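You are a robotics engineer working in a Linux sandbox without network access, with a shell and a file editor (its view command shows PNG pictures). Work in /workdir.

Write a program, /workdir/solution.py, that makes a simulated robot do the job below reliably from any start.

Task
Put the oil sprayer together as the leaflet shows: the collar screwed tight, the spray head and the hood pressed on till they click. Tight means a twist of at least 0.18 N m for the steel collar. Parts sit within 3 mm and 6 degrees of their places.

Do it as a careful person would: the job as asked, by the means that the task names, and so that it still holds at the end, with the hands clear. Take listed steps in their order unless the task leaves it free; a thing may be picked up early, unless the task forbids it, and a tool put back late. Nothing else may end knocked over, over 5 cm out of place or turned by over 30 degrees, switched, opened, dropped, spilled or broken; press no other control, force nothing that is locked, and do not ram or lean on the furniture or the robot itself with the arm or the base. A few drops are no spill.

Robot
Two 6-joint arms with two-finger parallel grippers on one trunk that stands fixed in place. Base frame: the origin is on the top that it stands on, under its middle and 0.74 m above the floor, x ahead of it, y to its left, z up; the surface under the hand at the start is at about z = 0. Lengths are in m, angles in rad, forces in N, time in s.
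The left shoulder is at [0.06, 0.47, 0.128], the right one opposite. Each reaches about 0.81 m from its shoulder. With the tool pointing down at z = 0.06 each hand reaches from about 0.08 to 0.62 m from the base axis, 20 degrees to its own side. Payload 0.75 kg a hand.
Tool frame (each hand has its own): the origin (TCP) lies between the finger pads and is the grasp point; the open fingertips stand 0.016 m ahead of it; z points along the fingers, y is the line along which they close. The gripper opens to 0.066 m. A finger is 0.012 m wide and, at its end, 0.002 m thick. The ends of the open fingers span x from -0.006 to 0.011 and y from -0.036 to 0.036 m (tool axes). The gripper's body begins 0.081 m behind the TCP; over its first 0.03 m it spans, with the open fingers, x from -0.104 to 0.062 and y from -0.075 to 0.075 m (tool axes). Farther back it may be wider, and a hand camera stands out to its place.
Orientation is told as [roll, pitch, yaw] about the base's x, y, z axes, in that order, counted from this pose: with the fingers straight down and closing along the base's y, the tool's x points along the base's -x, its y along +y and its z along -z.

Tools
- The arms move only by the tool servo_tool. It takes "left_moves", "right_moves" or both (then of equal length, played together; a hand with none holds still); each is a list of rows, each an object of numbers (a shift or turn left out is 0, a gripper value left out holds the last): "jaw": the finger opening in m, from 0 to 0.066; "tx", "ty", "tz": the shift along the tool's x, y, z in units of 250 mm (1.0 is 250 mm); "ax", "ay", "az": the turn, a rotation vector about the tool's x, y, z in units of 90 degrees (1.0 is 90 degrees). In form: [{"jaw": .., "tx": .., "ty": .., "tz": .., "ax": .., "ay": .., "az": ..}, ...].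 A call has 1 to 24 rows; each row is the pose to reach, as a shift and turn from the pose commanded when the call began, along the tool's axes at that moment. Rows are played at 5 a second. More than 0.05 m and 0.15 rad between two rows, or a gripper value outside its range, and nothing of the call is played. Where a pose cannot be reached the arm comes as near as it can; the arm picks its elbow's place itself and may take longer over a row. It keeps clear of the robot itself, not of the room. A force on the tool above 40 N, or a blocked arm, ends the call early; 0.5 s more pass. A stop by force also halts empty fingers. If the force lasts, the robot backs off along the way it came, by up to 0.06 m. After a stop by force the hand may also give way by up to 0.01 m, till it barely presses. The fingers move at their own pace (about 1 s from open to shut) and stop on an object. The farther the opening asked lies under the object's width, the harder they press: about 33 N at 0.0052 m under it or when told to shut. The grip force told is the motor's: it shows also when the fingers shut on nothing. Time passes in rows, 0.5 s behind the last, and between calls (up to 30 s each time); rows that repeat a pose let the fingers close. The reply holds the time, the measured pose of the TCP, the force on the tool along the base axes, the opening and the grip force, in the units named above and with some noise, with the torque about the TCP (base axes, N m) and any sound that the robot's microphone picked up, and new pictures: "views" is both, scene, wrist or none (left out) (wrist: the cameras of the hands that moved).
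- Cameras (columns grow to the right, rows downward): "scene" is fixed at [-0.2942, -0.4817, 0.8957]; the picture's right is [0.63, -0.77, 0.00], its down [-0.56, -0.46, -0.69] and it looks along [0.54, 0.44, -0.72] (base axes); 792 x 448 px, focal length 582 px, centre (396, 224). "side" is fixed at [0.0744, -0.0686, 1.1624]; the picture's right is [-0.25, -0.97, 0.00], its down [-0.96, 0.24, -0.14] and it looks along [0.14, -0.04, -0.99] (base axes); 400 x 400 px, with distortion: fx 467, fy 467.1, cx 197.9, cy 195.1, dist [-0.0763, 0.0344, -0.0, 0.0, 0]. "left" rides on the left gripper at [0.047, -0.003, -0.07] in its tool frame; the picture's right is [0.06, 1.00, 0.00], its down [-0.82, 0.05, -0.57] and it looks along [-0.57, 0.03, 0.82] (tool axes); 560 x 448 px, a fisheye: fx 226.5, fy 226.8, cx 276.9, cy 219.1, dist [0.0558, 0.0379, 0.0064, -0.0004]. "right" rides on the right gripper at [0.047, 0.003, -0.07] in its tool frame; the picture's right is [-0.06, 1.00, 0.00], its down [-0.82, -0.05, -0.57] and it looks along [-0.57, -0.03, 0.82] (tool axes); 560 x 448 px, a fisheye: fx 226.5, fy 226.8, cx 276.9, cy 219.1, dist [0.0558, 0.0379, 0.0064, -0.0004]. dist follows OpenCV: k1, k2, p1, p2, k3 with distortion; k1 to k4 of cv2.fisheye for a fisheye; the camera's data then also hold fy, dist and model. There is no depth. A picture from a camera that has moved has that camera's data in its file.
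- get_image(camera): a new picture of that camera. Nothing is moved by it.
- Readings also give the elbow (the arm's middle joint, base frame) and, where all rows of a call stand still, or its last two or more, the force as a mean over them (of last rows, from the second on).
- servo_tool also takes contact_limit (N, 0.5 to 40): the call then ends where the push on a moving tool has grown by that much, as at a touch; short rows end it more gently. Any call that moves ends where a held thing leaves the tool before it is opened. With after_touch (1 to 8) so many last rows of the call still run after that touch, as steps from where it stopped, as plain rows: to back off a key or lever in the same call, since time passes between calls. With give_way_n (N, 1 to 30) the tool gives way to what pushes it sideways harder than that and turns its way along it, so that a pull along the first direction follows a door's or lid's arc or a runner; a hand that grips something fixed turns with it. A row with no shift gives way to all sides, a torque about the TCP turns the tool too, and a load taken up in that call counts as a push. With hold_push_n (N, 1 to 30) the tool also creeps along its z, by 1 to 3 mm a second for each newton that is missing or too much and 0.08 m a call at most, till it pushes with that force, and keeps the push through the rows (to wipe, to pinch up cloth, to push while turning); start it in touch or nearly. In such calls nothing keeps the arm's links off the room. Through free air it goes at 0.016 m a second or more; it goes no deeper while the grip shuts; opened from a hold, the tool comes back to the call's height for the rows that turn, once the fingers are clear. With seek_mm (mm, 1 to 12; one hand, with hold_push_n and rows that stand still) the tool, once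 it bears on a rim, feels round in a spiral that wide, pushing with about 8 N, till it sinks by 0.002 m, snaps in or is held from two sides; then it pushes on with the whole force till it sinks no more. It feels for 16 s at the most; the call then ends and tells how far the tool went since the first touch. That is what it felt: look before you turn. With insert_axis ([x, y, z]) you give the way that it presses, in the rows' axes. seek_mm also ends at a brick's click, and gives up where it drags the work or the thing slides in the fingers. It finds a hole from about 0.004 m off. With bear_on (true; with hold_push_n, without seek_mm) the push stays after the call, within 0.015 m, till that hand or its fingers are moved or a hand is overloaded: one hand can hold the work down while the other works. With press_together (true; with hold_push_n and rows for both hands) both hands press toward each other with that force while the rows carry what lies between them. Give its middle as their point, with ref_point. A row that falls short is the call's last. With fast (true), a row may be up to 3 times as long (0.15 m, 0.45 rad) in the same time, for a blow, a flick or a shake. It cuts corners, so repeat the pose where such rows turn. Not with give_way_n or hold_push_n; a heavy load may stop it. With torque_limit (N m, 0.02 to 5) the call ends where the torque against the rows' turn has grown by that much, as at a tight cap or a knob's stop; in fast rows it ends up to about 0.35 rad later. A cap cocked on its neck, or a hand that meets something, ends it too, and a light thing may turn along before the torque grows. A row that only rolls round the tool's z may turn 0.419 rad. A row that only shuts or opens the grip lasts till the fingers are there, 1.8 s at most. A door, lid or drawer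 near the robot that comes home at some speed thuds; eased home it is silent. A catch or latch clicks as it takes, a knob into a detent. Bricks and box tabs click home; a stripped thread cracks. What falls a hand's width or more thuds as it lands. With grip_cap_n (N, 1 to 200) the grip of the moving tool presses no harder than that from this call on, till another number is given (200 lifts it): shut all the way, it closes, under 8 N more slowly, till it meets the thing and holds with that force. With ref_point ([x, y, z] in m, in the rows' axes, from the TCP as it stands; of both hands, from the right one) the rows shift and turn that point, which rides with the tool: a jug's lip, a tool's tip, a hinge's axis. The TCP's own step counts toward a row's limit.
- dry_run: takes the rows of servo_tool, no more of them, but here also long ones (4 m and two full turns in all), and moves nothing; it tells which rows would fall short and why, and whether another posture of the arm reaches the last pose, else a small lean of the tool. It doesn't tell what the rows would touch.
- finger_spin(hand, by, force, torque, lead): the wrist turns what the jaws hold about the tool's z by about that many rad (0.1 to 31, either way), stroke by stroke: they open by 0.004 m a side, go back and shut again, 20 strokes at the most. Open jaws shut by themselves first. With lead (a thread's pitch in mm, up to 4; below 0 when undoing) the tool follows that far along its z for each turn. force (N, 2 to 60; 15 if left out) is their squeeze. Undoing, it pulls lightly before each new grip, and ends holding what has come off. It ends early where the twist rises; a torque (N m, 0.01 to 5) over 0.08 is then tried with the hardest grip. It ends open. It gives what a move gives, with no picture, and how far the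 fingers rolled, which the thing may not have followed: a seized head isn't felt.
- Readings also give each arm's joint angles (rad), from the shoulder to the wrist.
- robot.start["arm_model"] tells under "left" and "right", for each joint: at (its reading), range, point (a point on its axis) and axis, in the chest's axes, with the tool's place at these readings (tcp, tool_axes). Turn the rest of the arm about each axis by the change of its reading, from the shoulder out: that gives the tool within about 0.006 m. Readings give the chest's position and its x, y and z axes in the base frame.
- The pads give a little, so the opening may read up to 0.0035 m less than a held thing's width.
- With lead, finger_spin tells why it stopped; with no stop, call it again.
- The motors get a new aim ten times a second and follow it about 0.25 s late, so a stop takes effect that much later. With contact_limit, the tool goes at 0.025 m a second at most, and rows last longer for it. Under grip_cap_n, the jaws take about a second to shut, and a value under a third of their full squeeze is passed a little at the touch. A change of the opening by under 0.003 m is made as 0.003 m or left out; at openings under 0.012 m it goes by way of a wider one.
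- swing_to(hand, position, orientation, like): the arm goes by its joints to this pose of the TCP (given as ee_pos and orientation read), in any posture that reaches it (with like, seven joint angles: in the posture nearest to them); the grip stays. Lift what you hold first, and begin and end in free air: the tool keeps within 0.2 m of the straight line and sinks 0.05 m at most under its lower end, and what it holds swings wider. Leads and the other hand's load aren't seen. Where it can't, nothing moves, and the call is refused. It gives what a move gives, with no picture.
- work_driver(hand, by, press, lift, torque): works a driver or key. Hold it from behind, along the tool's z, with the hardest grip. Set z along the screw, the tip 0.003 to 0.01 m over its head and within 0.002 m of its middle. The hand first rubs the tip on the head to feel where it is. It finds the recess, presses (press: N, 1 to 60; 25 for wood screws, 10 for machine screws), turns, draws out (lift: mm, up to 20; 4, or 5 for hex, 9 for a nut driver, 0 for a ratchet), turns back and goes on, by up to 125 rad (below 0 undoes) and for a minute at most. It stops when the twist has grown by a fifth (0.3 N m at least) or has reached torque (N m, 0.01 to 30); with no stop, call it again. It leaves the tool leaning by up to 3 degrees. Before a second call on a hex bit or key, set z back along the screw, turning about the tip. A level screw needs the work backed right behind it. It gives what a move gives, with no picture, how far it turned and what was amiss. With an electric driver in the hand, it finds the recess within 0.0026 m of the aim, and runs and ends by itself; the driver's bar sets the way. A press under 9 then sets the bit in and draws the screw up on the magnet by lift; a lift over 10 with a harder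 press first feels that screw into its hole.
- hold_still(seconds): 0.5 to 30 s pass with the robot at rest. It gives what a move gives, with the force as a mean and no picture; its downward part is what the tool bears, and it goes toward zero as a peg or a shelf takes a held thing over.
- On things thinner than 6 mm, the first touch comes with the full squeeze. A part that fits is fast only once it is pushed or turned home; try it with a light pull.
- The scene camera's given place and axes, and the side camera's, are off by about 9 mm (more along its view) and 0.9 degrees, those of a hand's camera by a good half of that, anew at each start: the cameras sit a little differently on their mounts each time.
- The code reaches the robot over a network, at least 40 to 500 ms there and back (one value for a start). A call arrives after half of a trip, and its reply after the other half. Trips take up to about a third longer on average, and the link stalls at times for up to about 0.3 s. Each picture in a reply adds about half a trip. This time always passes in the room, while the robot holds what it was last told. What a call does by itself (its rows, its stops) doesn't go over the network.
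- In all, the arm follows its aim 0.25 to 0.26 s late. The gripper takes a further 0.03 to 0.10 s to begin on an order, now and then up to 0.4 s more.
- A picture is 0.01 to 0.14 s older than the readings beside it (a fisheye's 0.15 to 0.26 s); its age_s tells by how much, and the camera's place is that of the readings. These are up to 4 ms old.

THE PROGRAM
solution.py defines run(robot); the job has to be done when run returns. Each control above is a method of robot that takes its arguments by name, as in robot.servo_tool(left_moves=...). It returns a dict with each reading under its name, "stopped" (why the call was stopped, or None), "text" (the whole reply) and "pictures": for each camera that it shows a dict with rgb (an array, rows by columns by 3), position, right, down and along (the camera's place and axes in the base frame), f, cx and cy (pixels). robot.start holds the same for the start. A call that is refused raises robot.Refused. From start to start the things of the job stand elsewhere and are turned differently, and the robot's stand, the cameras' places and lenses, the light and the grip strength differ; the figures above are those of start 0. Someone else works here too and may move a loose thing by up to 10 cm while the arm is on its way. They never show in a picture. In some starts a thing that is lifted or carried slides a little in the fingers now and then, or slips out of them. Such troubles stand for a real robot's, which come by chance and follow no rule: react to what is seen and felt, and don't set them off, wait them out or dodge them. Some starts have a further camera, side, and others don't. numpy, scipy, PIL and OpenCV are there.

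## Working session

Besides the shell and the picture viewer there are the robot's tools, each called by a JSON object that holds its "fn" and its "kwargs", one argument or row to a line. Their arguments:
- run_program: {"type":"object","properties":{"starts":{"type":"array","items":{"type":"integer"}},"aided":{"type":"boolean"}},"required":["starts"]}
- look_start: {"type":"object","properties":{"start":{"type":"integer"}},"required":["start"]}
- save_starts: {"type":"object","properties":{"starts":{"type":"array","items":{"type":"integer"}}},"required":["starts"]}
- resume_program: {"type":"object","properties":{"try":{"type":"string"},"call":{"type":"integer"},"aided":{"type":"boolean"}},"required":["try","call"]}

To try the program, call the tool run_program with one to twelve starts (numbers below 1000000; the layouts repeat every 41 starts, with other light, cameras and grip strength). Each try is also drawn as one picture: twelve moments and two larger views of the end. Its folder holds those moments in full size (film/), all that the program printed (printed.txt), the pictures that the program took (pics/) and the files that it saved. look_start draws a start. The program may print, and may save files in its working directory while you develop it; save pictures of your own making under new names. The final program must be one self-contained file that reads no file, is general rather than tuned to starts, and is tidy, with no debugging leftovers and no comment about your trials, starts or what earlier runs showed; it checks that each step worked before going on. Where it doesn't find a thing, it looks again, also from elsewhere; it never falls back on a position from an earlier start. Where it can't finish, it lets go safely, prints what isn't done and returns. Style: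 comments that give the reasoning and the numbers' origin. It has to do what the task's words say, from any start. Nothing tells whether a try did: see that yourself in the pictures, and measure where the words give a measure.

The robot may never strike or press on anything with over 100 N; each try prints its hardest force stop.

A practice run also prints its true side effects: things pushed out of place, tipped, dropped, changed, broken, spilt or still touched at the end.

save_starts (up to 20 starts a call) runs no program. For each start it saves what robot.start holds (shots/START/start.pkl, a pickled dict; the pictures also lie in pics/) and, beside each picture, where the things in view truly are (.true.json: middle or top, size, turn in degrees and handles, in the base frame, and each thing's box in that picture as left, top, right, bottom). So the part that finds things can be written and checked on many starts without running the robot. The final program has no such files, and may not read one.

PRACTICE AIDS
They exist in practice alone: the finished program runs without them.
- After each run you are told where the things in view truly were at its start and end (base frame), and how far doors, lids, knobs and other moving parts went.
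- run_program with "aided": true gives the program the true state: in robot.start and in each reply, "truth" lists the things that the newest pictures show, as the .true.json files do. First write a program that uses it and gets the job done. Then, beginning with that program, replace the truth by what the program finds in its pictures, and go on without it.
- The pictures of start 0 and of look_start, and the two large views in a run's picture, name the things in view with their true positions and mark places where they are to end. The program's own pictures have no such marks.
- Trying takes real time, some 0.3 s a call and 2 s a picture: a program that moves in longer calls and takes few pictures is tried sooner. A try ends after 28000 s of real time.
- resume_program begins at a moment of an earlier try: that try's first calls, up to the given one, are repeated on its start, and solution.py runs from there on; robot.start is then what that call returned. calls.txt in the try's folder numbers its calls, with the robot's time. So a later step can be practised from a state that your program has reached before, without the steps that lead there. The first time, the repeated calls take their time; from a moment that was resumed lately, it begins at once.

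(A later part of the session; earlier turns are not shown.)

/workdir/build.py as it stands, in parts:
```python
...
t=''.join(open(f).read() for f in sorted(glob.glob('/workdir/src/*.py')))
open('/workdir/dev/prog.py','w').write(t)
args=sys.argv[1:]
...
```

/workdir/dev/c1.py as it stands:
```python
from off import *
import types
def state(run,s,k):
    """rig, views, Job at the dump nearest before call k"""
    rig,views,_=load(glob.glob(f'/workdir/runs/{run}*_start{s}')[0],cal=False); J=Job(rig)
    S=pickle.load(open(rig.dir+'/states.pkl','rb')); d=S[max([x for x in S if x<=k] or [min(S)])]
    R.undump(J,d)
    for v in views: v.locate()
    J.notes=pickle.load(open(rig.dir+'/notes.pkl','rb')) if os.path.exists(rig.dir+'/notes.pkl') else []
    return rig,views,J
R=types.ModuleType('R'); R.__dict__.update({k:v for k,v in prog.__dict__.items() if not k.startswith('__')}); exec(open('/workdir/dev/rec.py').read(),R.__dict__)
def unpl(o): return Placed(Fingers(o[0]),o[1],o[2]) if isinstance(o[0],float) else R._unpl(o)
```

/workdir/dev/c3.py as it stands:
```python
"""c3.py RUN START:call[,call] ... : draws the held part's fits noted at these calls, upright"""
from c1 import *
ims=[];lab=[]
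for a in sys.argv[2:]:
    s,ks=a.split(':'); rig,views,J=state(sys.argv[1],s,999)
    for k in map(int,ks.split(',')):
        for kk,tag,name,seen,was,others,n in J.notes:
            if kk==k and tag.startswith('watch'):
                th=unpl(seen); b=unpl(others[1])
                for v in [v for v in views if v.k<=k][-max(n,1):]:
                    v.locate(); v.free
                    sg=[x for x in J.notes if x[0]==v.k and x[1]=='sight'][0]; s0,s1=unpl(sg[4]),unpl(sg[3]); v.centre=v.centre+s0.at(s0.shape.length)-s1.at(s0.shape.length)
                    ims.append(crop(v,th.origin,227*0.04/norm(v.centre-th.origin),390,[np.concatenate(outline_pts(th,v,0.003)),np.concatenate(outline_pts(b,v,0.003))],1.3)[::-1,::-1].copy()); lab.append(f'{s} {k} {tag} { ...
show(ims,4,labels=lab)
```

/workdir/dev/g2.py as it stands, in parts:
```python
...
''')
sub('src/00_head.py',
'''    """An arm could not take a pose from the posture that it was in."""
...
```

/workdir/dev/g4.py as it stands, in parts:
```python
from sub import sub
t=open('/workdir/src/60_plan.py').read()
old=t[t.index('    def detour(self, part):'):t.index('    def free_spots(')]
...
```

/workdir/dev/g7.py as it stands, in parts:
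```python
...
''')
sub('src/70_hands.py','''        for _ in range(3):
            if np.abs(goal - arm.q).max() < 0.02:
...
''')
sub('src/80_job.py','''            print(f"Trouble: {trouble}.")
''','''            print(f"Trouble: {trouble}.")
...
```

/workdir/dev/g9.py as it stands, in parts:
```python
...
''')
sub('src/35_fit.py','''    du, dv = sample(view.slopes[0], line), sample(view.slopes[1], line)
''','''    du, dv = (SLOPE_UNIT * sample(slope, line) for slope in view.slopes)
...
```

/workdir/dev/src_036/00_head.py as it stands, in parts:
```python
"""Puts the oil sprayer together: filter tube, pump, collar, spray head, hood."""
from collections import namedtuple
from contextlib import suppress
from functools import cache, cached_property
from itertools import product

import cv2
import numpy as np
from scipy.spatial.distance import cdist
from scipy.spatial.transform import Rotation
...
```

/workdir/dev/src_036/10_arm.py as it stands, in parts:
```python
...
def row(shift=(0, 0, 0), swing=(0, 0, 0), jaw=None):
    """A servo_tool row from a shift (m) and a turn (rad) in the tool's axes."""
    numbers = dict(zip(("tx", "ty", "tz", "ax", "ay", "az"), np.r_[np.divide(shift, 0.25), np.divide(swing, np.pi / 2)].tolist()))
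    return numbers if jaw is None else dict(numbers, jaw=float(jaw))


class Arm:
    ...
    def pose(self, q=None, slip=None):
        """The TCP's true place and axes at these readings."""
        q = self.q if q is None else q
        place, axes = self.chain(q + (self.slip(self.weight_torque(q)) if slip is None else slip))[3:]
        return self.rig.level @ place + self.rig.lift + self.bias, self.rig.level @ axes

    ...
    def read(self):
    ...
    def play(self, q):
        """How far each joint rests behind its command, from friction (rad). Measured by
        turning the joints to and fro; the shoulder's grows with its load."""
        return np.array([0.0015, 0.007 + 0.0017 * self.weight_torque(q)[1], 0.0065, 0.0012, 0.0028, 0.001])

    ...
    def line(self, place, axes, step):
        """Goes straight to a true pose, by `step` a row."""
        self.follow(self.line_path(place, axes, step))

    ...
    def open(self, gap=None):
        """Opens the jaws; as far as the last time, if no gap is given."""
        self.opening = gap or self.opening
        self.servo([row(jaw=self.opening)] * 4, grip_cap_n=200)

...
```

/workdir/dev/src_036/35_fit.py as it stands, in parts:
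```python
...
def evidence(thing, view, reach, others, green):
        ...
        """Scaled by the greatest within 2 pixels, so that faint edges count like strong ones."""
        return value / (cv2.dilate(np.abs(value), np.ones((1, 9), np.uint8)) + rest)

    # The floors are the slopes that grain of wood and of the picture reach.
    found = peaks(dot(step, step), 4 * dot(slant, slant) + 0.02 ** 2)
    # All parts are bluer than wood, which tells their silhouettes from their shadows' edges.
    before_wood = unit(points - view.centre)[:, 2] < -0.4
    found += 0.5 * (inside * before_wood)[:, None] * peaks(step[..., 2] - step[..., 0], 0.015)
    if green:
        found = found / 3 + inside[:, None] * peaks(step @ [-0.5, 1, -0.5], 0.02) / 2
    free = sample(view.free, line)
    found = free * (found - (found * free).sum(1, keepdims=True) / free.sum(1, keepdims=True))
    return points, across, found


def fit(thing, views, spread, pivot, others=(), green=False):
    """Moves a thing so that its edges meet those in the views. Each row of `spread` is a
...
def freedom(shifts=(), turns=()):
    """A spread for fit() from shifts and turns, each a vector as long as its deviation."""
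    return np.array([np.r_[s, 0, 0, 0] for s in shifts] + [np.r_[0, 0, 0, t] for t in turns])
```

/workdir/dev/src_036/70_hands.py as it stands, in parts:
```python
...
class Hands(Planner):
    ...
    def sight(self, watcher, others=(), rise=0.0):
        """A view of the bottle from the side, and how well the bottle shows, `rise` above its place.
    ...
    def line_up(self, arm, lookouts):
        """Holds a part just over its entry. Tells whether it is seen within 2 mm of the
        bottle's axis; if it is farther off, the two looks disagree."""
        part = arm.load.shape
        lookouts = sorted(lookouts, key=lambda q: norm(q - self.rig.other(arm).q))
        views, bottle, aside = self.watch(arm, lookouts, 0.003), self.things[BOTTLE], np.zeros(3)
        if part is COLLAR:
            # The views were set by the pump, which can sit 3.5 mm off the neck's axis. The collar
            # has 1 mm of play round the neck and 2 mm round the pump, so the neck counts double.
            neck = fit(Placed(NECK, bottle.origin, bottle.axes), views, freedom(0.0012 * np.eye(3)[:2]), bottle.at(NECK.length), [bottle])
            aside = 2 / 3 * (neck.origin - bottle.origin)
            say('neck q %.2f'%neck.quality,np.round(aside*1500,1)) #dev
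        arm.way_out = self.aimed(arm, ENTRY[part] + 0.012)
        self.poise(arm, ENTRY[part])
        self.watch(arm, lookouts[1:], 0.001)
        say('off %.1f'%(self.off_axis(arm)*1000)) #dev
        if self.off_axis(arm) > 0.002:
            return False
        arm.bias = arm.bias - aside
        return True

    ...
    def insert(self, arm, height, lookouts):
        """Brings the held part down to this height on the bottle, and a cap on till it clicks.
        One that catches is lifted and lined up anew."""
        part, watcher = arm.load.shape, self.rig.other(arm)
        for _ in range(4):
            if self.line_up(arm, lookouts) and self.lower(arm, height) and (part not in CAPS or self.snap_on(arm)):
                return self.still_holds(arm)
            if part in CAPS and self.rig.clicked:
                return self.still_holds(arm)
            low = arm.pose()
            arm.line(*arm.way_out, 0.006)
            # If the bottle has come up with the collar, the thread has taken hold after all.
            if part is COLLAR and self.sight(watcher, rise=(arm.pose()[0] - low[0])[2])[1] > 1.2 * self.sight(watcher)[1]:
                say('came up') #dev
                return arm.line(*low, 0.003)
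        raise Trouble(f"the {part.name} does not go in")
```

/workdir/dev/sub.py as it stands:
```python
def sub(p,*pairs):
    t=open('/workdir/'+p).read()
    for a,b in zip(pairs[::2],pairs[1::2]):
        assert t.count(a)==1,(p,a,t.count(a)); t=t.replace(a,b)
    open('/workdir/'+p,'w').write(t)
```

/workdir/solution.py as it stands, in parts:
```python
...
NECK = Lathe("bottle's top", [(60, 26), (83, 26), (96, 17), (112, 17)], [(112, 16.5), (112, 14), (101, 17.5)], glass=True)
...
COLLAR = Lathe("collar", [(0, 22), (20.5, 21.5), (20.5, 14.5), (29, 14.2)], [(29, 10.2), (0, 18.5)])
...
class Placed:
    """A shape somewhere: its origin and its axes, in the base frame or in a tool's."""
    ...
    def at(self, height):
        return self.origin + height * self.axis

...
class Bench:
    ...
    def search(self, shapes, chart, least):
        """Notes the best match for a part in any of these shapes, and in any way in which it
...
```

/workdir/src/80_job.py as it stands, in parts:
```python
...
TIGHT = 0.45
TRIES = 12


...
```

```bash
cd /workdir; grep -h -B1 "holds " runs/037_*/out.txt | grep sight; python3 dev/sum.py 037 | sed -E 's/ L[-+][0-4](\([0-9]+N\))?//g; s/ t0\.[0-2][0-9]*//g; s/ sf//g' | cut -c1-170 | grep -v "w0.[0-9]*/[0-9.]* off[01].[0-9] *\(P12T@[0-9.]*\)\? *$"; grep -B9 "TROUBLE the pump" runs/037_start175/out.txt | cut -c1-140;  grep "search spray\|down spray" runs/037_start175/out.txt | cut -c1-120; k=$(grep "TROUBLE the pump" runs/037_start175/out.txt | sed -E 's/\[([0-9]+)\].*/\1/'); cd dev; sed -i 's/227\*0.04/227*float(os.environ.get("W",0.04))/' c3.py; W=0.11 python3 c3.py 037 175:$k
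```

```text
[170] sight bottle q 0.13 [ 0.5 -0.1  2.5] tilt 0.4
[166] sight bottle q 0.15 [-1.9 -0.8  2.8] tilt 0.3
[181] sight bottle q 0.17 [-0.1  0.   0.5] tilt 0.1
[177] sight bottle q 0.17 [-3.5 -1.1  1.2] tilt 0.2
[177] sight bottle q 0.14 [ 0.1  0.9 -0.7] tilt 0.0
[170] sight bottle q 0.12 [ 0.9 -1.5  2.4] tilt 0.0
[224] sight bottle q 0.14 [-2.1  0.3  2.2] tilt 0.2
start169 min sight [0.06, 0.07, 0.13] over ['0.14'] 
   collar: w0.16/2.9 neck0.15[-0.3,0.3,0.,] off0.3 stop@12.68 t0.4 t0.43 t0.51 
start170 min sight [0.06, 0.08, 0.13] over ['0.20'] 
   filter: w0.29/1.4 L-5(19N) off0.2 
   collar: w0.23/3.4 neck0.12[0.1,-0.5,0.,] off0.5 stop@12.69 t0.36 t0.36 t0.41 t0.43 t0.55 
   hood: w0.30/1.3 L-7 off0.3 P12T@121.5
start171 min sight [0.07, 0.11, 0.14] over ['0.17'] 
   collar: w0.17/2.9 neck0.14[-0.1,-0.7,0.,] off0.3 stop@12.74 t0.32 t0.32 t0.34 t0.39 t0.42 t0.45 t0.41 t0.45 t0.47 
start172 min sight [0.07, 0.09, 0.11] over ['0.14'] 
   collar: w0.20/3.1 neck0.10[0.1,-0.4,0.,] off0.6 stop@12.70 t0.41 t0.49 
start173 min sight [0.1, 0.11, 0.11] over ['0.11'] 
   collar: w0.19/2.3 neck0.15[-0.8,0.2,0.,] off0.4 stop@12.66 t0.39 t0.44 t0.36 t0.48 
start174 min sight [0.05, 0.09, 0.1] over ['0.16'] 
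   filter: w0.22/0.3 L-5 off0.7 L+5(16N) 
   collar: w0.23/3.0 neck0.13[-0.1,0.8,0.,] off0.5 stop@12.71 t0.3 t0.31 t0.39 t0.45 t0.47 
start175 min sight [0.07, 0.1, 0.12] over ['0.18'] 
   pump: w0.05/1.7 
   ![98] TROUBLE the pump is not seen between the fingers 
   collar: w0.24/3.1 neck0.10[-0.,-0.4,0.,] off0.8 stop@12.65 t0.33 t0.37 t0.46 
   spray: 
   ![268] TROUBLE the spray head is not seen at its place 
[79] mouth filter tube [1.34]
[79] mount pump cost 3.2 left 0.099 [ 0.766   0.     -0.6428]
[85] down pump q 0.38 [-0.  -0.2 -0.6] tilt 1.1
[87] down pump q 0.39 [ 0. -0.  0.] tilt 0.0
[89] gripped left p [339.2 210.9  42.3] gap 14.7
[92] lookouts 0.8 1.8 cost 5.4 6.1
[95] sight bottle q 0.15 [-1.3  1.1  3. ] tilt 0.2
[98] sight bottle q 0.13 [1.1 2.3 2.3] tilt 0.1
[98] watch2 pump q 0.05 [-3.1  2.5  4.2] tilt 1.7
[98] TROUBLE the pump is not seen between the fingers
[48] search spray head merit 0.378 ('standing', array([0.1328, 0.0334, 0.023 ]), 0.3, dict_values([]))
[151] search spray head merit 0.409 ('standing', array([0.1327, 0.0329, 0.0227]), 0.32, dict_values([]))
[268] down spray head q 0.03 [-0.7  1.5 -0.1] tilt 0.0
[311] search spray head merit 0.379 ('standing', array([ 0.1571, -0.0339,  0.0222]), 0.31, dict_values([]))
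[315] down spray head q 0.27 [0.7 1.2 2.3] tilt 0.0
[317] down spray head q 0.31 [ 0. -0.  1.] tilt 0.0
```

View /workdir/v.png

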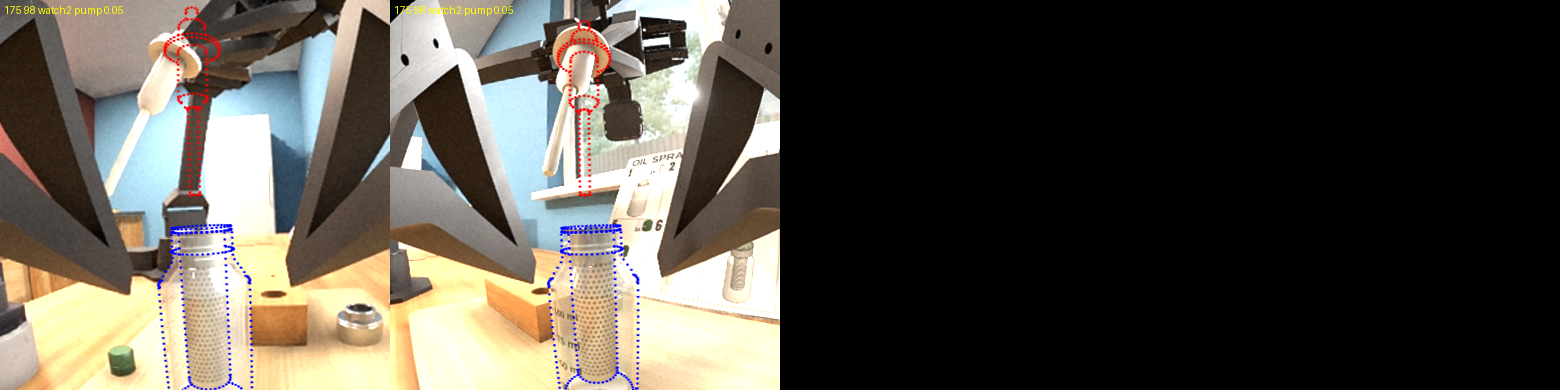

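```bash
cd /workdir && cat > /tmp/e.py <<'E'
import sys; sys.path.insert(0,'/workdir/dev')
from sub import sub
sub('src/00_head.py','''"""Puts the oil sprayer together: filter tube, pump, collar, spray head, hood."""''',
'''"""Puts the oil sprayer together: filter tube, pump, collar, spray head, hood.

The joints read some degrees off, while the parts have a millimetre or two of play. So both
hands first look over the table, and the arms are calibrated from those pictures. The parts
are then found by fitting their known shapes to the pictures' edges. One hand brings each
part over the bottle while the other watches it from two sides; that one also holds the
bottle while the collar is screwed on. After any trouble the hands are emptied, the table
is surveyed anew, and the job goes on from the state in which it is found.
"""''')
sub('src/10_arm.py','''    numbers = dict(zip(("tx", "ty", "tz", "ax", "ay", "az"), np.r_[np.divide(shift, 0.25), np.divide(swing, np.pi / 2)].tolist()))
''','''    values = np.r_[np.divide(shift, 0.25), np.divide(swing, np.pi / 2)].tolist()
    numbers = dict(zip(("tx", "ty", "tz", "ax", "ay", "az"), values))
''')
sub('src/35_fit.py','''    if green:
''','''    # Green is the surer sign where there is some. The weights keep the evidence's scale.
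    if green:
''')
sub('src/70_hands.py','''            neck = fit(Placed(NECK, bottle.origin, bottle.axes), views, freedom(0.0012 * np.eye(3)[:2]), bottle.at(NECK.length), [bottle])
''','''            neck = Placed(NECK, bottle.origin, bottle.axes)
            neck = fit(neck, views, freedom(0.0012 * np.eye(3)[:2]), neck.middle, [bottle])
''','''            low = arm.pose()
            arm.line(*arm.way_out, 0.006)
            # If the bottle has come up with the collar, the thread has taken hold after all.
            if part is COLLAR and self.sight(watcher, rise=(arm.pose()[0] - low[0])[2])[1] > 1.2 * self.sight(watcher)[1]:
''','''            low = arm.pose()
            arm.line(*arm.way_out, 0.006)
            # If the bottle shows clearly better as high as the collar has come up, the thread
            # has taken hold after all.
            rise = (arm.pose()[0] - low[0])[2]
            if part is COLLAR and self.sight(watcher, rise=rise)[1] > 1.2 * self.sight(watcher)[1]:
''')
sub('src/80_job.py','''TRIES = 12
''','''TRIES = 12      # enough to recover from a mishap or two with each of the five parts
''')
t=open('/workdir/src/60_plan.py').read(); open('/workdir/src/60_plan.py','w').write('\n'+t)
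E
python3 /tmp/e.py; python3 build.py; python3 - <<'E'
import re
t=open('/workdir/solution.py').read(); L=t.splitlines(); print(len(L),max(map(len,L)))
for i,l in enumerate(L):
    if l.startswith('# -----') and (L[i-1] or L[i-2] or not L[i-3]): print('spacing',i+1,l)
print(re.findall(r'.*\b(?:say|note|dump|st|open|pickle)\(.*',t))
print([l for l in L if re.search(r'(#|""").*\b(runs?|starts?|trials?|tries|practice|debug)\b',l,re.I)])
E
rm -rf dev/src_038; cp -r src dev/src_038; md5sum solution.py
```

```text
1874 127
['    def open(self, gap=None):', '        arm.open()', '        arm.open(carry.opening)', '            arm.open(OPEN)', '            hand.open(OPEN)']
['# Link lengths as robot.start["arm_model"] gives them: the elbow\'s set-off, upper arm,', '    """A turned part. Its own z runs up its axis from the middle of its foot."""', '        """The tips, and the four edges that run straight from each for 51 mm."""', '        # The cross-entropy method: the best tries of each batch shape the next one, and', '        # the evidence is blurred as much as the tries lie apart.', '        """Takes a new grip at the roll `start` and turns the collar, until the twist rises.', '            # The last two tries only serve to let go safely.']
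b0d57ae30f725fb9a5ba413f609469a6  solution.py
```

{"fn": "run_program", "kwargs": {
  "starts": [176,177,178,179,180,181,182]
}}

```text
start 176: the program ran to its end; ended at 678 s after 281 calls; force stops 0; side effects: none; picture: runs/038_start176/film.png
truly, at the start (base frame, m): glass sprayer bottle middle [0.22, -0.157, 0.068], turned 128.0 degrees; steel filter tube middle [0.3, 0.246, 0.059], turned 140.0 degrees; white spray pump middle [0.263, 0.145, 0.023], turned -75.0 degrees; steel collar middle [0.366, -0.074, 0.027], turned -138.0 degrees; green spray head middle [0.188, 0.025, 0.022], turned -125.0 degrees; pale green hood middle [0.331, 0.11, 0.032], turned 84.0 degrees; oil sprayer leaflet middle [0.517, 0.001, 0.133], turned -92.0 degrees; small maple board middle [0.242, 0.065, 0.006], turned -87.0 degrees; drying block middle [0.232, 0.229, 0.032], turned -87.0 degrees
truly, at the end (base frame, m): glass sprayer bottle middle [0.263, 0.008, 0.068], turned 144.0 degrees; steel filter tube middle [0.264, 0.007, 0.079], turned 47.0 degrees; white spray pump middle [0.263, 0.007, 0.098], turned -97.0 degrees; steel collar middle [0.263, 0.008, 0.125], turned -134.0 degrees; green spray head middle [0.263, 0.007, 0.157], turned 56.0 degrees; pale green hood middle [0.263, 0.008, 0.152], turned 69.0 degrees; drying block middle [0.232, 0.229, 0.032], turned -87.0 degrees; small maple board middle [0.242, 0.065, 0.006], turned -87.0 degrees
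The oil sprayer is put together.

start 177: the program ran to its end; ended at 657 s after 280 calls; force stops 0; side effects: none; picture: runs/038_start177/film.png
truly, at the start (base frame, m): glass sprayer bottle middle [0.165, 0.043, 0.068], turned -90.0 degrees; steel filter tube middle [0.28, 0.163, 0.059], turned -55.0 degrees; white spray pump middle [0.301, 0.27, 0.023], turned -22.0 degrees; steel collar middle [0.268, -0.181, 0.027], turned 119.0 degrees; green spray head middle [0.125, 0.124, 0.022], turned 72.0 degrees; pale green hood middle [0.274, -0.049, 0.032], turned 43.0 degrees; drying block middle [0.204, 0.209, 0.032], turned -90.0 degrees; small maple board middle [0.205, 0.044, 0.006], turned -90.0 degrees; oil sprayer leaflet middle [0.483, -0.007, 0.133], turned -89.0 degrees
truly, at the end (base frame, m): glass sprayer bottle middle [0.21, 0.02, 0.068], turned -94.0 degrees; steel filter tube middle [0.211, 0.021, 0.079], turned -91.0 degrees; white spray pump middle [0.211, 0.021, 0.098], turned 21.0 degrees; steel collar middle [0.21, 0.02, 0.125], turned 91.0 degrees; green spray head middle [0.211, 0.021, 0.157], turned -140.0 degrees; pale green hood middle [0.21, 0.02, 0.152], turned 14.0 degrees; drying block middle [0.204, 0.209, 0.032], turned -90.0 degrees
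The oil sprayer is put together.

start 178: the program ran to its end; ended at 866 s after 351 calls; force stops 0; side effects: none; picture: runs/038_start178/film.png
truly, at the start (base frame, m): glass sprayer bottle middle [0.164, -0.063, 0.068], turned 140.0 degrees; steel filter tube middle [0.258, 0.062, 0.059], turned -168.0 degrees; white spray pump middle [0.294, -0.051, 0.023], turned -37.0 degrees; steel collar middle [0.32, 0.018, 0.027], turned 110.0 degrees; green spray head middle [0.135, -0.334, 0.01], turned 57.0 degrees; pale green hood middle [0.312, -0.207, 0.032], turned 33.0 degrees; drying block middle [0.202, 0.146, 0.032], turned -89.0 degrees
truly, at the end (base frame, m): glass sprayer bottle middle [0.179, 0.012, 0.068], turned 170.0 degrees; steel filter tube middle [0.18, 0.012, 0.079], turned 164.0 degrees; white spray pump middle [0.179, 0.012, 0.098], turned -147.0 degrees; steel collar middle [0.179, 0.012, 0.125], turned -116.0 degrees; green spray head middle [0.179, 0.012, 0.157], turned 47.0 degrees; pale green hood middle [0.179, 0.012, 0.152], turned -103.0 degrees; drying block middle [0.202, 0.146, 0.032], turned -89.0 degrees; oil sprayer leaflet middle [0.469, 0.094, 0.133], turned -89.0 degrees
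The oil sprayer is put together.

start 179: the program ran to its end; ended at 737 s after 311 calls; force stops 0; side effects: none; picture: runs/038_start179/film.png
truly, at the start (base frame, m): glass sprayer bottle middle [0.27, -0.039, 0.068], turned 105.0 degrees; steel filter tube middle [0.417, 0.132, 0.059], turned 121.0 degrees; white spray pump middle [0.375, 0.226, 0.023], turned 24.0 degrees; steel collar middle [0.398, -0.019, 0.027], turned 49.0 degrees; green spray head middle [0.13, -0.107, 0.01], turned -2.0 degrees; pale green hood middle [0.295, -0.131, 0.032], turned -167.0 degrees; drying block middle [0.308, 0.165, 0.032], turned -90.0 degrees; small maple board middle [0.308, 0.0, 0.006], turned -90.0 degrees; oil sprayer leaflet middle [0.565, 0.027, 0.133], turned -91.0 degrees
truly, at the end (base frame, m): glass sprayer bottle middle [0.251, 0.0, 0.068], turned 64.0 degrees; steel filter tube middle [0.25, -0.001, 0.079], turned 91.0 degrees; white spray pump middle [0.251, 0.0, 0.098], turned -77.0 degrees; steel collar middle [0.251, 0.0, 0.125], turned 81.0 degrees; green spray head middle [0.251, 0.0, 0.157], turned 12.0 degrees; pale green hood middle [0.251, 0.0, 0.152], turned -152.0 degrees; drying block middle [0.308, 0.165, 0.032], turned -90.0 degrees
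The oil sprayer is put together.

start 180: the program ran to its end; ended at 1213 s after 508 calls; force stops 0; side effects: os pump on the floor; picture: runs/038_start180/film.png
truly, at the start (base frame, m): glass sprayer bottle middle [0.264, -0.022, 0.068], turned -51.0 degrees; steel filter tube middle [0.386, 0.112, 0.059], turned 100.0 degrees; white spray pump middle [0.34, 0.14, 0.023], turned 162.0 degrees; steel collar middle [0.38, -0.005, 0.027], turned -27.0 degrees; green spray head middle [0.165, -0.145, 0.022], turned 139.0 degrees; pale green hood middle [0.416, -0.115, 0.032], turned 16.0 degrees; drying block middle [0.285, 0.158, 0.032], turned -87.0 degrees; small maple board middle [0.293, -0.006, 0.006], turned -87.0 degrees; oil sprayer leaflet middle [0.57, -0.023, 0.133], turned -92.0 degrees
truly, at the end (base frame, m): glass sprayer bottle middle [0.264, -0.022, 0.068], turned -51.0 degrees; steel filter tube middle [0.264, -0.022, 0.079], turned 68.0 degrees; white spray pump middle [-0.033, -0.236, -0.728], turned 115.0 degrees; steel collar middle [0.38, -0.005, 0.027], turned -27.0 degrees; green spray head middle [0.164, -0.145, 0.022], turned 139.0 degrees; pale green hood middle [0.416, -0.115, 0.032], turned 16.0 degrees; drying block middle [0.285, 0.159, 0.032], turned -88.0 degrees
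Trouble: the right arm was stopped in row 15 (left hand): the held thing left the tool.
Trouble: the pump was not found.
Trouble: the pump is not between the fingers.
Trouble: the pump was not found.
Trouble: the pump is not between the fingers.
Trouble: the pump was not found.
Trouble: the pump was not found.
Trouble: the pump is not between the fingers.
Trouble: the pump was not found.
Trouble: the pump was not found.
Not done: pump, collar, spray head, hood.

start 181: the program ran to its end; ended at 920 s after 378 calls; force stops 0; side effects: none; picture: runs/038_start181/film.png
truly, at the start (base frame, m): glass sprayer bottle middle [0.22, -0.149, 0.068], turned 113.0 degrees; steel filter tube middle [0.366, -0.056, 0.059], turned -174.0 degrees; white spray pump middle [0.307, -0.13, 0.023], turned 2.0 degrees; steel collar middle [0.334, 0.02, 0.027], turned 37.0 degrees; green spray head middle [0.129, -0.172, 0.022], turned 101.0 degrees; pale green hood middle [0.319, -0.281, 0.032], turned 161.0 degrees; small maple board middle [0.258, -0.1, 0.006], turned -90.0 degrees
truly, at the end (base frame, m): glass sprayer bottle middle [0.164, 0.039, 0.068], turned 34.0 degrees; steel filter tube middle [0.164, 0.039, 0.079], turned -116.0 degrees; white spray pump middle [0.163, 0.039, 0.098], turned -164.0 degrees; steel collar middle [0.164, 0.039, 0.125], turned 9.0 degrees; green spray head middle [0.163, 0.039, 0.157], turned 160.0 degrees; pale green hood middle [0.164, 0.039, 0.152], turned 178.0 degrees; small maple board middle [0.258, -0.1, 0.006], turned -90.0 degrees; drying block middle [0.258, 0.065, 0.032], turned -90.0 degrees
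Trouble: the collar is not seen on the bottle.
Trouble: the bottle is not seen at its place.
The oil sprayer is put together.

start 182: the program ran to its end; ended at 1060 s after 411 calls; force stops 0; side effects: none; picture: runs/038_start182/film.png
truly, at the start (base frame, m): glass sprayer bottle middle [0.268, -0.1, 0.068], turned -90.0 degrees; steel filter tube middle [0.365, -0.006, 0.059], turned -45.0 degrees; white spray pump middle [0.384, -0.148, 0.024], turned 106.0 degrees; steel collar middle [0.373, -0.219, 0.027], turned -54.0 degrees; green spray head middle [0.217, -0.041, 0.022], turned 70.0 degrees; pale green hood middle [0.358, -0.287, 0.032], turned -101.0 degrees; drying block middle [0.308, 0.065, 0.032], turned -90.0 degrees; small maple board middle [0.308, -0.1, 0.006], turned -90.0 degrees; oil sprayer leaflet middle [0.571, -0.088, 0.133], turned -90.0 degrees
truly, at the end (base frame, m): glass sprayer bottle middle [0.205, 0.062, 0.068], turned 51.0 degrees; steel filter tube middle [0.205, 0.062, 0.079], turned -63.0 degrees; white spray pump middle [0.206, 0.062, 0.098], turned -155.0 degrees; steel collar middle [0.205, 0.062, 0.125], turned 161.0 degrees; green spray head middle [0.206, 0.062, 0.157], turned 161.0 degrees; pale green hood middle [0.205, 0.062, 0.152], turned -30.0 degrees; small maple board middle [0.308, -0.1, 0.006], turned -90.0 degrees; drying block middle [0.308, 0.065, 0.032], turned -90.0 degrees
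Trouble: the right arm was stopped in row 4 (right hand): the held thing left the tool.
Trouble: the right arm was stopped in row 10 (right hand): the held thing left the tool.
The oil sprayer is put together.
```

```bash
cd /workdir; md5sum solution.py; wc -l solution.py src/*; ls runs | tail -10; ls runs/038_start180 runs/038_start180/film; cat runs/038_start180/printed.txt | head -80
```

```text
b0d57ae30f725fb9a5ba413f609469a6  solution.py
  1874 solution.py
    83 src/00_head.py
   260 src/10_arm.py
   144 src/20_view.py
   225 src/30_shapes.py
    97 src/35_fit.py
    80 src/40_search.py
   149 src/50_bench.py
   298 src/60_plan.py
   296 src/70_hands.py
   272 src/80_job.py
  3778 total
037_start173
037_start174
037_start175
038_start176
038_start177
038_start178
038_start179
038_start180
038_start181
038_start182
runs/038_start180:
calls.txt
film
film.png
pics
printed.txt
solution.py

runs/038_start180/film:
00_0s.png
01_42s.png
02_81s.png
03_148s.png
04_210s.png
05_297s.png
06_372s.png
07_531s.png
08_742s.png
09_920s.png
10_1076s.png
11_1213s.png
Trouble: the right arm was stopped in row 15 (left hand): the held thing left the tool.
Trouble: the pump was not found.
Trouble: the pump is not between the fingers.
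Trouble: the pump was not found.
Trouble: the pump is not between the fingers.
Trouble: the pump was not found.
Trouble: the pump was not found.
Trouble: the pump is not between the fingers.
Trouble: the pump was not found.
Trouble: the pump was not found.
Not done: pump, collar, spray head, hood.
```

```bash
cd /workdir; cat src/00_head* src/10_arm*
```

```text
"""Puts the oil sprayer together: filter tube, pump, collar, spray head, hood.

The joints read some degrees off, while the parts have a millimetre or two of play. So both
hands first look over the table, and the arms are calibrated from those pictures. The parts
are then found by fitting their known shapes to the pictures' edges. One hand brings each
part over the bottle while the other watches it from two sides; that one also holds the
bottle while the collar is screwed on. After any trouble the hands are emptied, the table
is surveyed anew, and the job goes on from the state in which it is found.
"""
from collections import namedtuple
from contextlib import suppress
from functools import cache, cached_property
from itertools import product

import cv2
import numpy as np
from scipy.spatial.distance import cdist
from scipy.spatial.transform import Rotation

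UP = np.array([0.0, 0.0, 1.0])


class Trouble(Exception):
    """A step did not work out."""


class FellShort(Trouble):
    """An arm could not take a pose from the posture that it was in."""


class OtherEnd(Trouble):
    """From close up, a cap shows its opening at the end that was taken for its top."""


# ---------------------------------------------------------------- small maths

def unit(v):
    return v / (np.linalg.norm(v, axis=-1, keepdims=True) + 1e-12)


def norm(v):
    return np.linalg.norm(v, axis=-1)


def turn(vector):
    """Rotation matrix of a rotation vector."""
    return cv2.Rodrigues(np.asarray(vector, float))[0]


def turn_of(matrix):
    return Rotation.from_matrix(matrix).as_rotvec()


def rx(a):
    c, s = np.cos(a), np.sin(a)
    return np.array([[1, 0, 0], [0, c, -s], [0, s, c]])


def ry(a):
    c, s = np.cos(a), np.sin(a)
    return np.array([[c, 0, s], [0, 1, 0], [-s, 0, c]])


def rz(a):
    c, s = np.cos(a), np.sin(a)
    return np.array([[c, -s, 0], [s, c, 0], [0, 0, 1]])


def cross(a, b):
    return np.stack([a[..., 1] * b[..., 2] - a[..., 2] * b[..., 1],
                     a[..., 2] * b[..., 0] - a[..., 0] * b[..., 2],
                     a[..., 0] * b[..., 1] - a[..., 1] * b[..., 0]], -1)


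def dot(a, b):
    return (a * b).sum(-1)


def attitude(yaw=0.0, lean=0.0):
    """Tool axes. Without lean the fingers point down, and at yaw 0 the camera looks ahead.
    The lean is about the jaws' line; above 0 it raises the camera's side."""
    return rz(yaw) @ np.diag([-1.0, 1.0, -1.0]) @ ry(lean)


# ---------------------------------------------------------------- the arms

# Link lengths as robot.start["arm_model"] gives them: the elbow's set-off, upper arm,
# forearm, wrist to TCP. The three wrist axes meet in a point.
SET_OFF, UPPER_ARM, FOREARM, HAND = 0.0596, 0.3, 0.3, 0.1995
REAL_JOINTS = [0, 1, 3, 4, 5, 6]      # the readings' third joint is a dummy
OPEN = 0.066
# How far each joint yields to a torque (rad per N m). Shoulder and elbow are measured, by
# pushing down with 22 N; the wrist's motors are half as strong.
YIELD = np.array([0.003, 0.003, 0.003, 0.006, 0.006, 0.006])


def row(shift=(0, 0, 0), swing=(0, 0, 0), jaw=None):
    """A servo_tool row from a shift (m) and a turn (rad) in the tool's axes."""
    values = np.r_[np.divide(shift, 0.25), np.divide(swing, np.pi / 2)].tolist()
    numbers = dict(zip(("tx", "ty", "tz", "ax", "ay", "az"), values))
    return numbers if jaw is None else dict(numbers, jaw=float(jaw))


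class Arm:
    """One arm: what its motors read, where it truly is, and how to get it somewhere."""

    def __init__(self, rig, name):
        self.rig, self.name = rig, name
        self.side = 1 if name == "left" else -1
        model = rig.reply["arm_model"][name]
        self.shoulder = np.add(model["point"][1], rig.reply["chest position"]).round(3)
        # The left arm's roll joints count the other way round.
        self.sign = np.array([-1, 1, 1, -1, 1, -1]) if name == "left" else np.ones(6)
        self.limit = np.abs(np.array(model["range"])[REAL_JOINTS]) * [-1, 1]
        self.limit[2, 0] *= -1
        # Found by calibrate(): six joint offsets, the camera's shift and turn on its
        # mount, and the give of shoulder, elbow and wrist per N m.
        self.errors = np.zeros(15)
        self.mount = None
        self.bias = np.zeros(3)       # what the other hand's camera adds to that, over the bottle
        self.q = np.array(rig.reply[name + "_joint angles"])[REAL_JOINTS] * self.sign
        self.read()
        self.way = np.zeros(6)        # which way each joint last turned
        self.opening = OPEN
        self.load = None              # the part in the fingers, in the tool's frame
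        self.way_out = None           # while it is down among things: the pose it came from

    # -- kinematics

    def chain(self, q):
        """Shoulder, elbow and wrist, the joint axes, and the TCP's place and axes."""
        r0 = rz(q[0])
        r1 = r0 @ ry(q[1])
        r2 = r1 @ ry(q[2] - np.pi / 2)
        r3 = r2 @ rx(q[3])
        r4 = r3 @ ry(q[4])
        elbow = self.shoulder + r1 @ [SET_OFF, 0, UPPER_ARM]
        wrist = elbow + FOREARM * r2[:, 0]
        axes = np.array([UP, r0[:, 1], r0[:, 1], r2[:, 0], r3[:, 1], r4[:, 0]])
        return elbow, wrist, axes, wrist + HAND * r4[:, 0], r4 @ rx(q[5]) @ ry(np.pi / 2)

    def inverse(self, place, axes):
        """Joint angles of a pose, with the wrist bent either way; none beyond reach."""
        w = place - HAND * axes[:, 2] - self.shoulder
        out, far, bone = np.hypot(w[0], w[1]), norm(w), np.hypot(SET_OFF, UPPER_ARM)
        cosine = (far ** 2 + bone ** 2 - FOREARM ** 2) / (2 * far * bone)
        if cosine > 1:
            return []
        rise = np.arctan2(w[2], out) + np.arccos(cosine)
        q0, q1 = np.arctan2(w[1], w[0]), np.arctan2(UPPER_ARM, SET_OFF) - rise
        dip = -np.arctan2(w[2] - bone * np.sin(rise), out - bone * np.cos(rise))
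        m = (rz(q0) @ ry(dip)).T @ axes @ ry(-np.pi / 2)
        return [np.array([q0, q1, dip - q1 + np.pi / 2, np.arctan2(s * m[1, 0], -s * m[2, 0]),
                          s * np.arccos(np.clip(m[0, 0], -1, 1)), np.arctan2(s * m[0, 1], s * m[0, 2])])
                for s in (1, -1)]

    def weight_torque(self, q):
        """The arm's weight on its joints (N m), from rough link masses."""
        elbow, wrist, axes, place, _ = self.chain(q)
        origins = np.array([self.shoulder, self.shoulder, elbow, wrist, wrist, wrist])
        torque = np.zeros(6)
        for n, mass, centre in ((2, 0.8, (self.shoulder + elbow) / 2), (3, 0.75, (elbow + wrist) / 2),
                                (6, 0.9, 0.58 * wrist + 0.42 * place)):
            torque[:n] += dot(cross(centre - origins[:n], -9.81 * mass * UP), axes[:n])
        return torque

    def slip(self, torque, errors=None):
        """True joint angles less the read ones."""
        e = self.errors if errors is None else errors
        return e[:6] + np.array([0, e[12], e[13], 0, e[14], 0]) * torque

    def pose(self, q=None, slip=None):
        """The TCP's true place and axes at these readings."""
        q = self.q if q is None else q
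        place, axes = self.chain(q + (self.slip(self.weight_torque(q)) if slip is None else slip))[3:]
        return self.rig.level @ place + self.rig.lift + self.bias, self.rig.level @ axes

    def solve(self, place, axes, like, margin=0.04):
        """The readings at which the TCP truly has this pose, with the wrist nearest to
        `like`; None if there are none."""
        back = self.rig.level.T
        both = self.inverse(back @ (place - self.rig.lift - self.bias), back @ axes)
        if not both:
            return None
        q = min(both, key=lambda q: np.abs(q - like)[3:5].sum())
        q = q - self.slip(self.weight_torque(q))
        inside = (q > self.limit[:, 0] + margin) & (q < self.limit[:, 1] - margin)
        return q if inside.all() else None

    # -- readings

    def read(self):
        reply, name = self.rig.reply, self.name
        axes = Rotation.from_euler("xyz", reply[name + "_orientation"]).as_matrix() @ attitude()
        self.as_read = np.array(reply[name + "_ee_pos"]), axes
        self.q = self.exact(*self.as_read, np.array(reply[name + "_joint angles"])[REAL_JOINTS] * self.sign)
        self.gap = reply[name + "_finger_gap"]
        self.force = np.array(reply[name + "_force"]) #dev
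        self.twist = reply[name + "_wrist_torque"][2]

    def jacobian(self, q, point=np.zeros(3)):
        """How each joint shifts a point that rides with the tool, and turns the tool."""
        elbow, wrist, joint_axes, place, axes = self.chain(q)
        origins = np.array([self.shoulder, self.shoulder, elbow, wrist, wrist, wrist])
        return np.vstack([cross(joint_axes, place + axes @ point - origins).T, joint_axes.T])

    def exact(self, place, axes, q):
        """Sharpens joint readings (2 mrad steps) by the TCP's pose (0.1 mm steps)."""
        now, now_axes = self.chain(q)[3:]
        rows = np.vstack([self.jacobian(q) * np.repeat([1, 0.2], 3)[:, None], 0.05 * np.eye(6)])
        miss = np.r_[place - now, 0.2 * turn_of(axes @ now_axes.T), np.zeros(6)]
        return q + np.linalg.lstsq(rows, miss, rcond=None)[0]

    # -- moving

    def play(self, q):
        """How far each joint rests behind its command, from friction (rad). Measured by
        turning the joints to and fro; the shoulder's grows with its load."""
        return np.array([0.0015, 0.007 + 0.0017 * self.weight_torque(q)[1], 0.0065, 0.0012, 0.0028, 0.001])

    def follow(self, path):
        """Takes the joints through the readings in `path`. Each command leads its joint by
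        the joint's play, so that a joint that turns round does not stand idle. At the end
        the lead is taken back, or the arm would creep on by 0.3 mm a second."""
        for first in range(0, len(path), 22):
            at, way, aims = self.q, np.zeros(6), []
            for q in path[first:first + 22]:
                moves = np.abs(q - at) > 0.0008
                # A joint's lead changes sides over two rows; in one, the row could get too long.
                way, at = np.clip(way + moves * np.sign(q - at), -1, 1), np.where(moves, q, at)
                aims.append(at + way * self.play(at))
            self.way = np.where(way != 0, way, self.way)
            start, start_axes = self.chain(self.q)[3:]
            poses = [self.chain(aim)[3:] for aim in aims + [aims[-1], at]]
            self.servo([row(start_axes.T @ (place - start), turn_of(start_axes.T @ axes)) for place, axes in poses])

    def servo(self, rows, **options):
        """Plays rows. Any stop is trouble, but for one on a torque limit that was asked for."""
        reply = self.rig.call("servo_tool", **{self.name + "_moves": rows}, **options)
        stop = reply["stopped"] or ""
        if "left the tool" in stop:
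            self.load = None
        if stop and not ("torque_limit" in options and "torque" in stop):
            raise Trouble(f"the {self.name} arm was {stop.split(';')[0]}")
        if "out of reach" in reply["text"]:
            raise FellShort(f"the {self.name} arm fell short")
        return reply

    def line_path(self, place, axes, step=0.025):
        """Readings along a straight line to a true pose."""
        here, here_axes = self.pose()
        swing = turn_of(axes @ here_axes.T)
        count = int(max(norm(place - here) / step, norm(swing) / 0.1)) + 1
        path = [self.q]
        for share in np.arange(1, count + 1) / count:
            q = self.solve(here + share * (place - here), turn(share * swing) @ here_axes, path[-1])
            if q is None or np.abs(q - path[-1]).max() > 0.35:
                raise Trouble(f"the {self.name} arm cannot follow the line")
            path.append(q)
        return path[1:]

    def joint_path(self, goal, start=None):
        """Readings along a straight line in joint angles, within a row's limits."""
        start = self.q if start is None else start
        poses = [self.chain(start + share * (goal - start))[3:] for share in np.linspace(0, 1, 9)]
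        pace = max(max(norm(b[0] - a[0]) / 0.025, norm(turn_of(a[1].T @ b[1])) / 0.11)
                   for a, b in zip(poses, poses[1:]))
        count = int(8 * pace) + 1
        return [start + (goal - start) * k / count for k in range(1, count + 1)]

    def line(self, place, axes, step):
        """Goes straight to a true pose, by `step` a row."""
        self.follow(self.line_path(place, axes, step))

    def settle(self, place, axes, point=np.zeros(3), across=0.0009, height=0.0015):
        """Corrects until a point that rides with the tool is where this pose puts it, to
        within `across` and `height`, and the tool's axes are right to a degree. A joint that
        turns round lands off by up to a third of its play, so each correction uses the set
        of joints that promises the least error."""
        weights = 1 / np.array([across, across, height, 0.02, 0.02, 0.02])
        for _ in range(5):
            now, now_axes = self.pose()
            miss = weights * np.r_[place + axes @ point - now - now_axes @ point, turn_of(axes @ now_axes.T)]
            if norm(miss) < 1:
                return
            rows, options = weights[:, None] * self.jacobian(self.q, point), []
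            for used in product((0, 1), repeat=6):
                step = np.linalg.lstsq(np.vstack([rows * used, 10 * np.eye(6)]), np.r_[miss, np.zeros(6)], rcond=None)[0]
                scatter = norm(rows.T) * used * (0.0005 + 0.2 * self.play(self.q) * (step * self.way < 0))
                options.append((np.hypot(norm(rows @ step - miss), norm(scatter)), step))
            self.follow(self.joint_path(self.q + min(options[1:], key=lambda option: option[0])[1]))
        say('settle failed',miss/weights*1000) #dev

    def press(self, place, axes, force):
        """Goes to a pose and bears down there. The arm yields a mm per newton,
        so each joint is led by what it will yield; that keeps the tool from tilting. The
        push is taken back in the same call."""
        goal = self.line_path(place, axes)[-1]
        lead = YIELD * (self.jacobian(self.q)[:3].T @ (-force * UP))
        path = [self.q + share * (goal + lead - self.q) for share in np.linspace(0.1, 1, 10)]
        self.follow(path + [goal + share * lead for share in (1, 1, 1, 1, 1, 0.75, 0.5, 0.25, 0)])

    def open(self, gap=None):
        """Opens the jaws; as far as the last time, if no gap is given."""
        self.opening = gap or self.opening
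        self.servo([row(jaw=self.opening)] * 4, grip_cap_n=200)

    def shut(self, force=200):
        self.servo([row(jaw=0.0)] * 4, grip_cap_n=force)

    def holds(self, width):
        """The pads give, so the opening reads up to 3.5 mm less than the width held."""
        return -0.005 < self.gap - width < 0.002

    def look(self):
        """A picture from this hand, with the readings of that moment."""
        return View(self, self.servo([row()], views="wrist")["pictures"][self.name])


class Rig:
    """The robot, with its last reply."""

    def __init__(self, robot):
        self.robot, self.reply = robot, robot.start
        self.clicked = False      # whether a click was heard since this was last cleared
        # The calibrated arms agree with each other, but the table may lie a few mm and
        # mrad off in their frame. This turn and shift put it at z = 0.
        self.level, self.lift = np.eye(3), np.zeros(3)
        self.arms = [Arm(self, "left"), Arm(self, "right")]

    def call(self, tool, **arguments):
        try:
            self.reply = getattr(self.robot, tool)(**arguments)
        except self.robot.Refused as refusal:
            raise Trouble(f"a call was refused: {refusal}") from None
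        self.clicked |= any(sound in (self.reply.get("heard") or "") for sound in ("snap", "click"))
        for arm in self.arms:
            arm.read()
        return self.reply

    def other(self, arm):
        return self.arms[arm is self.arms[0]]
```

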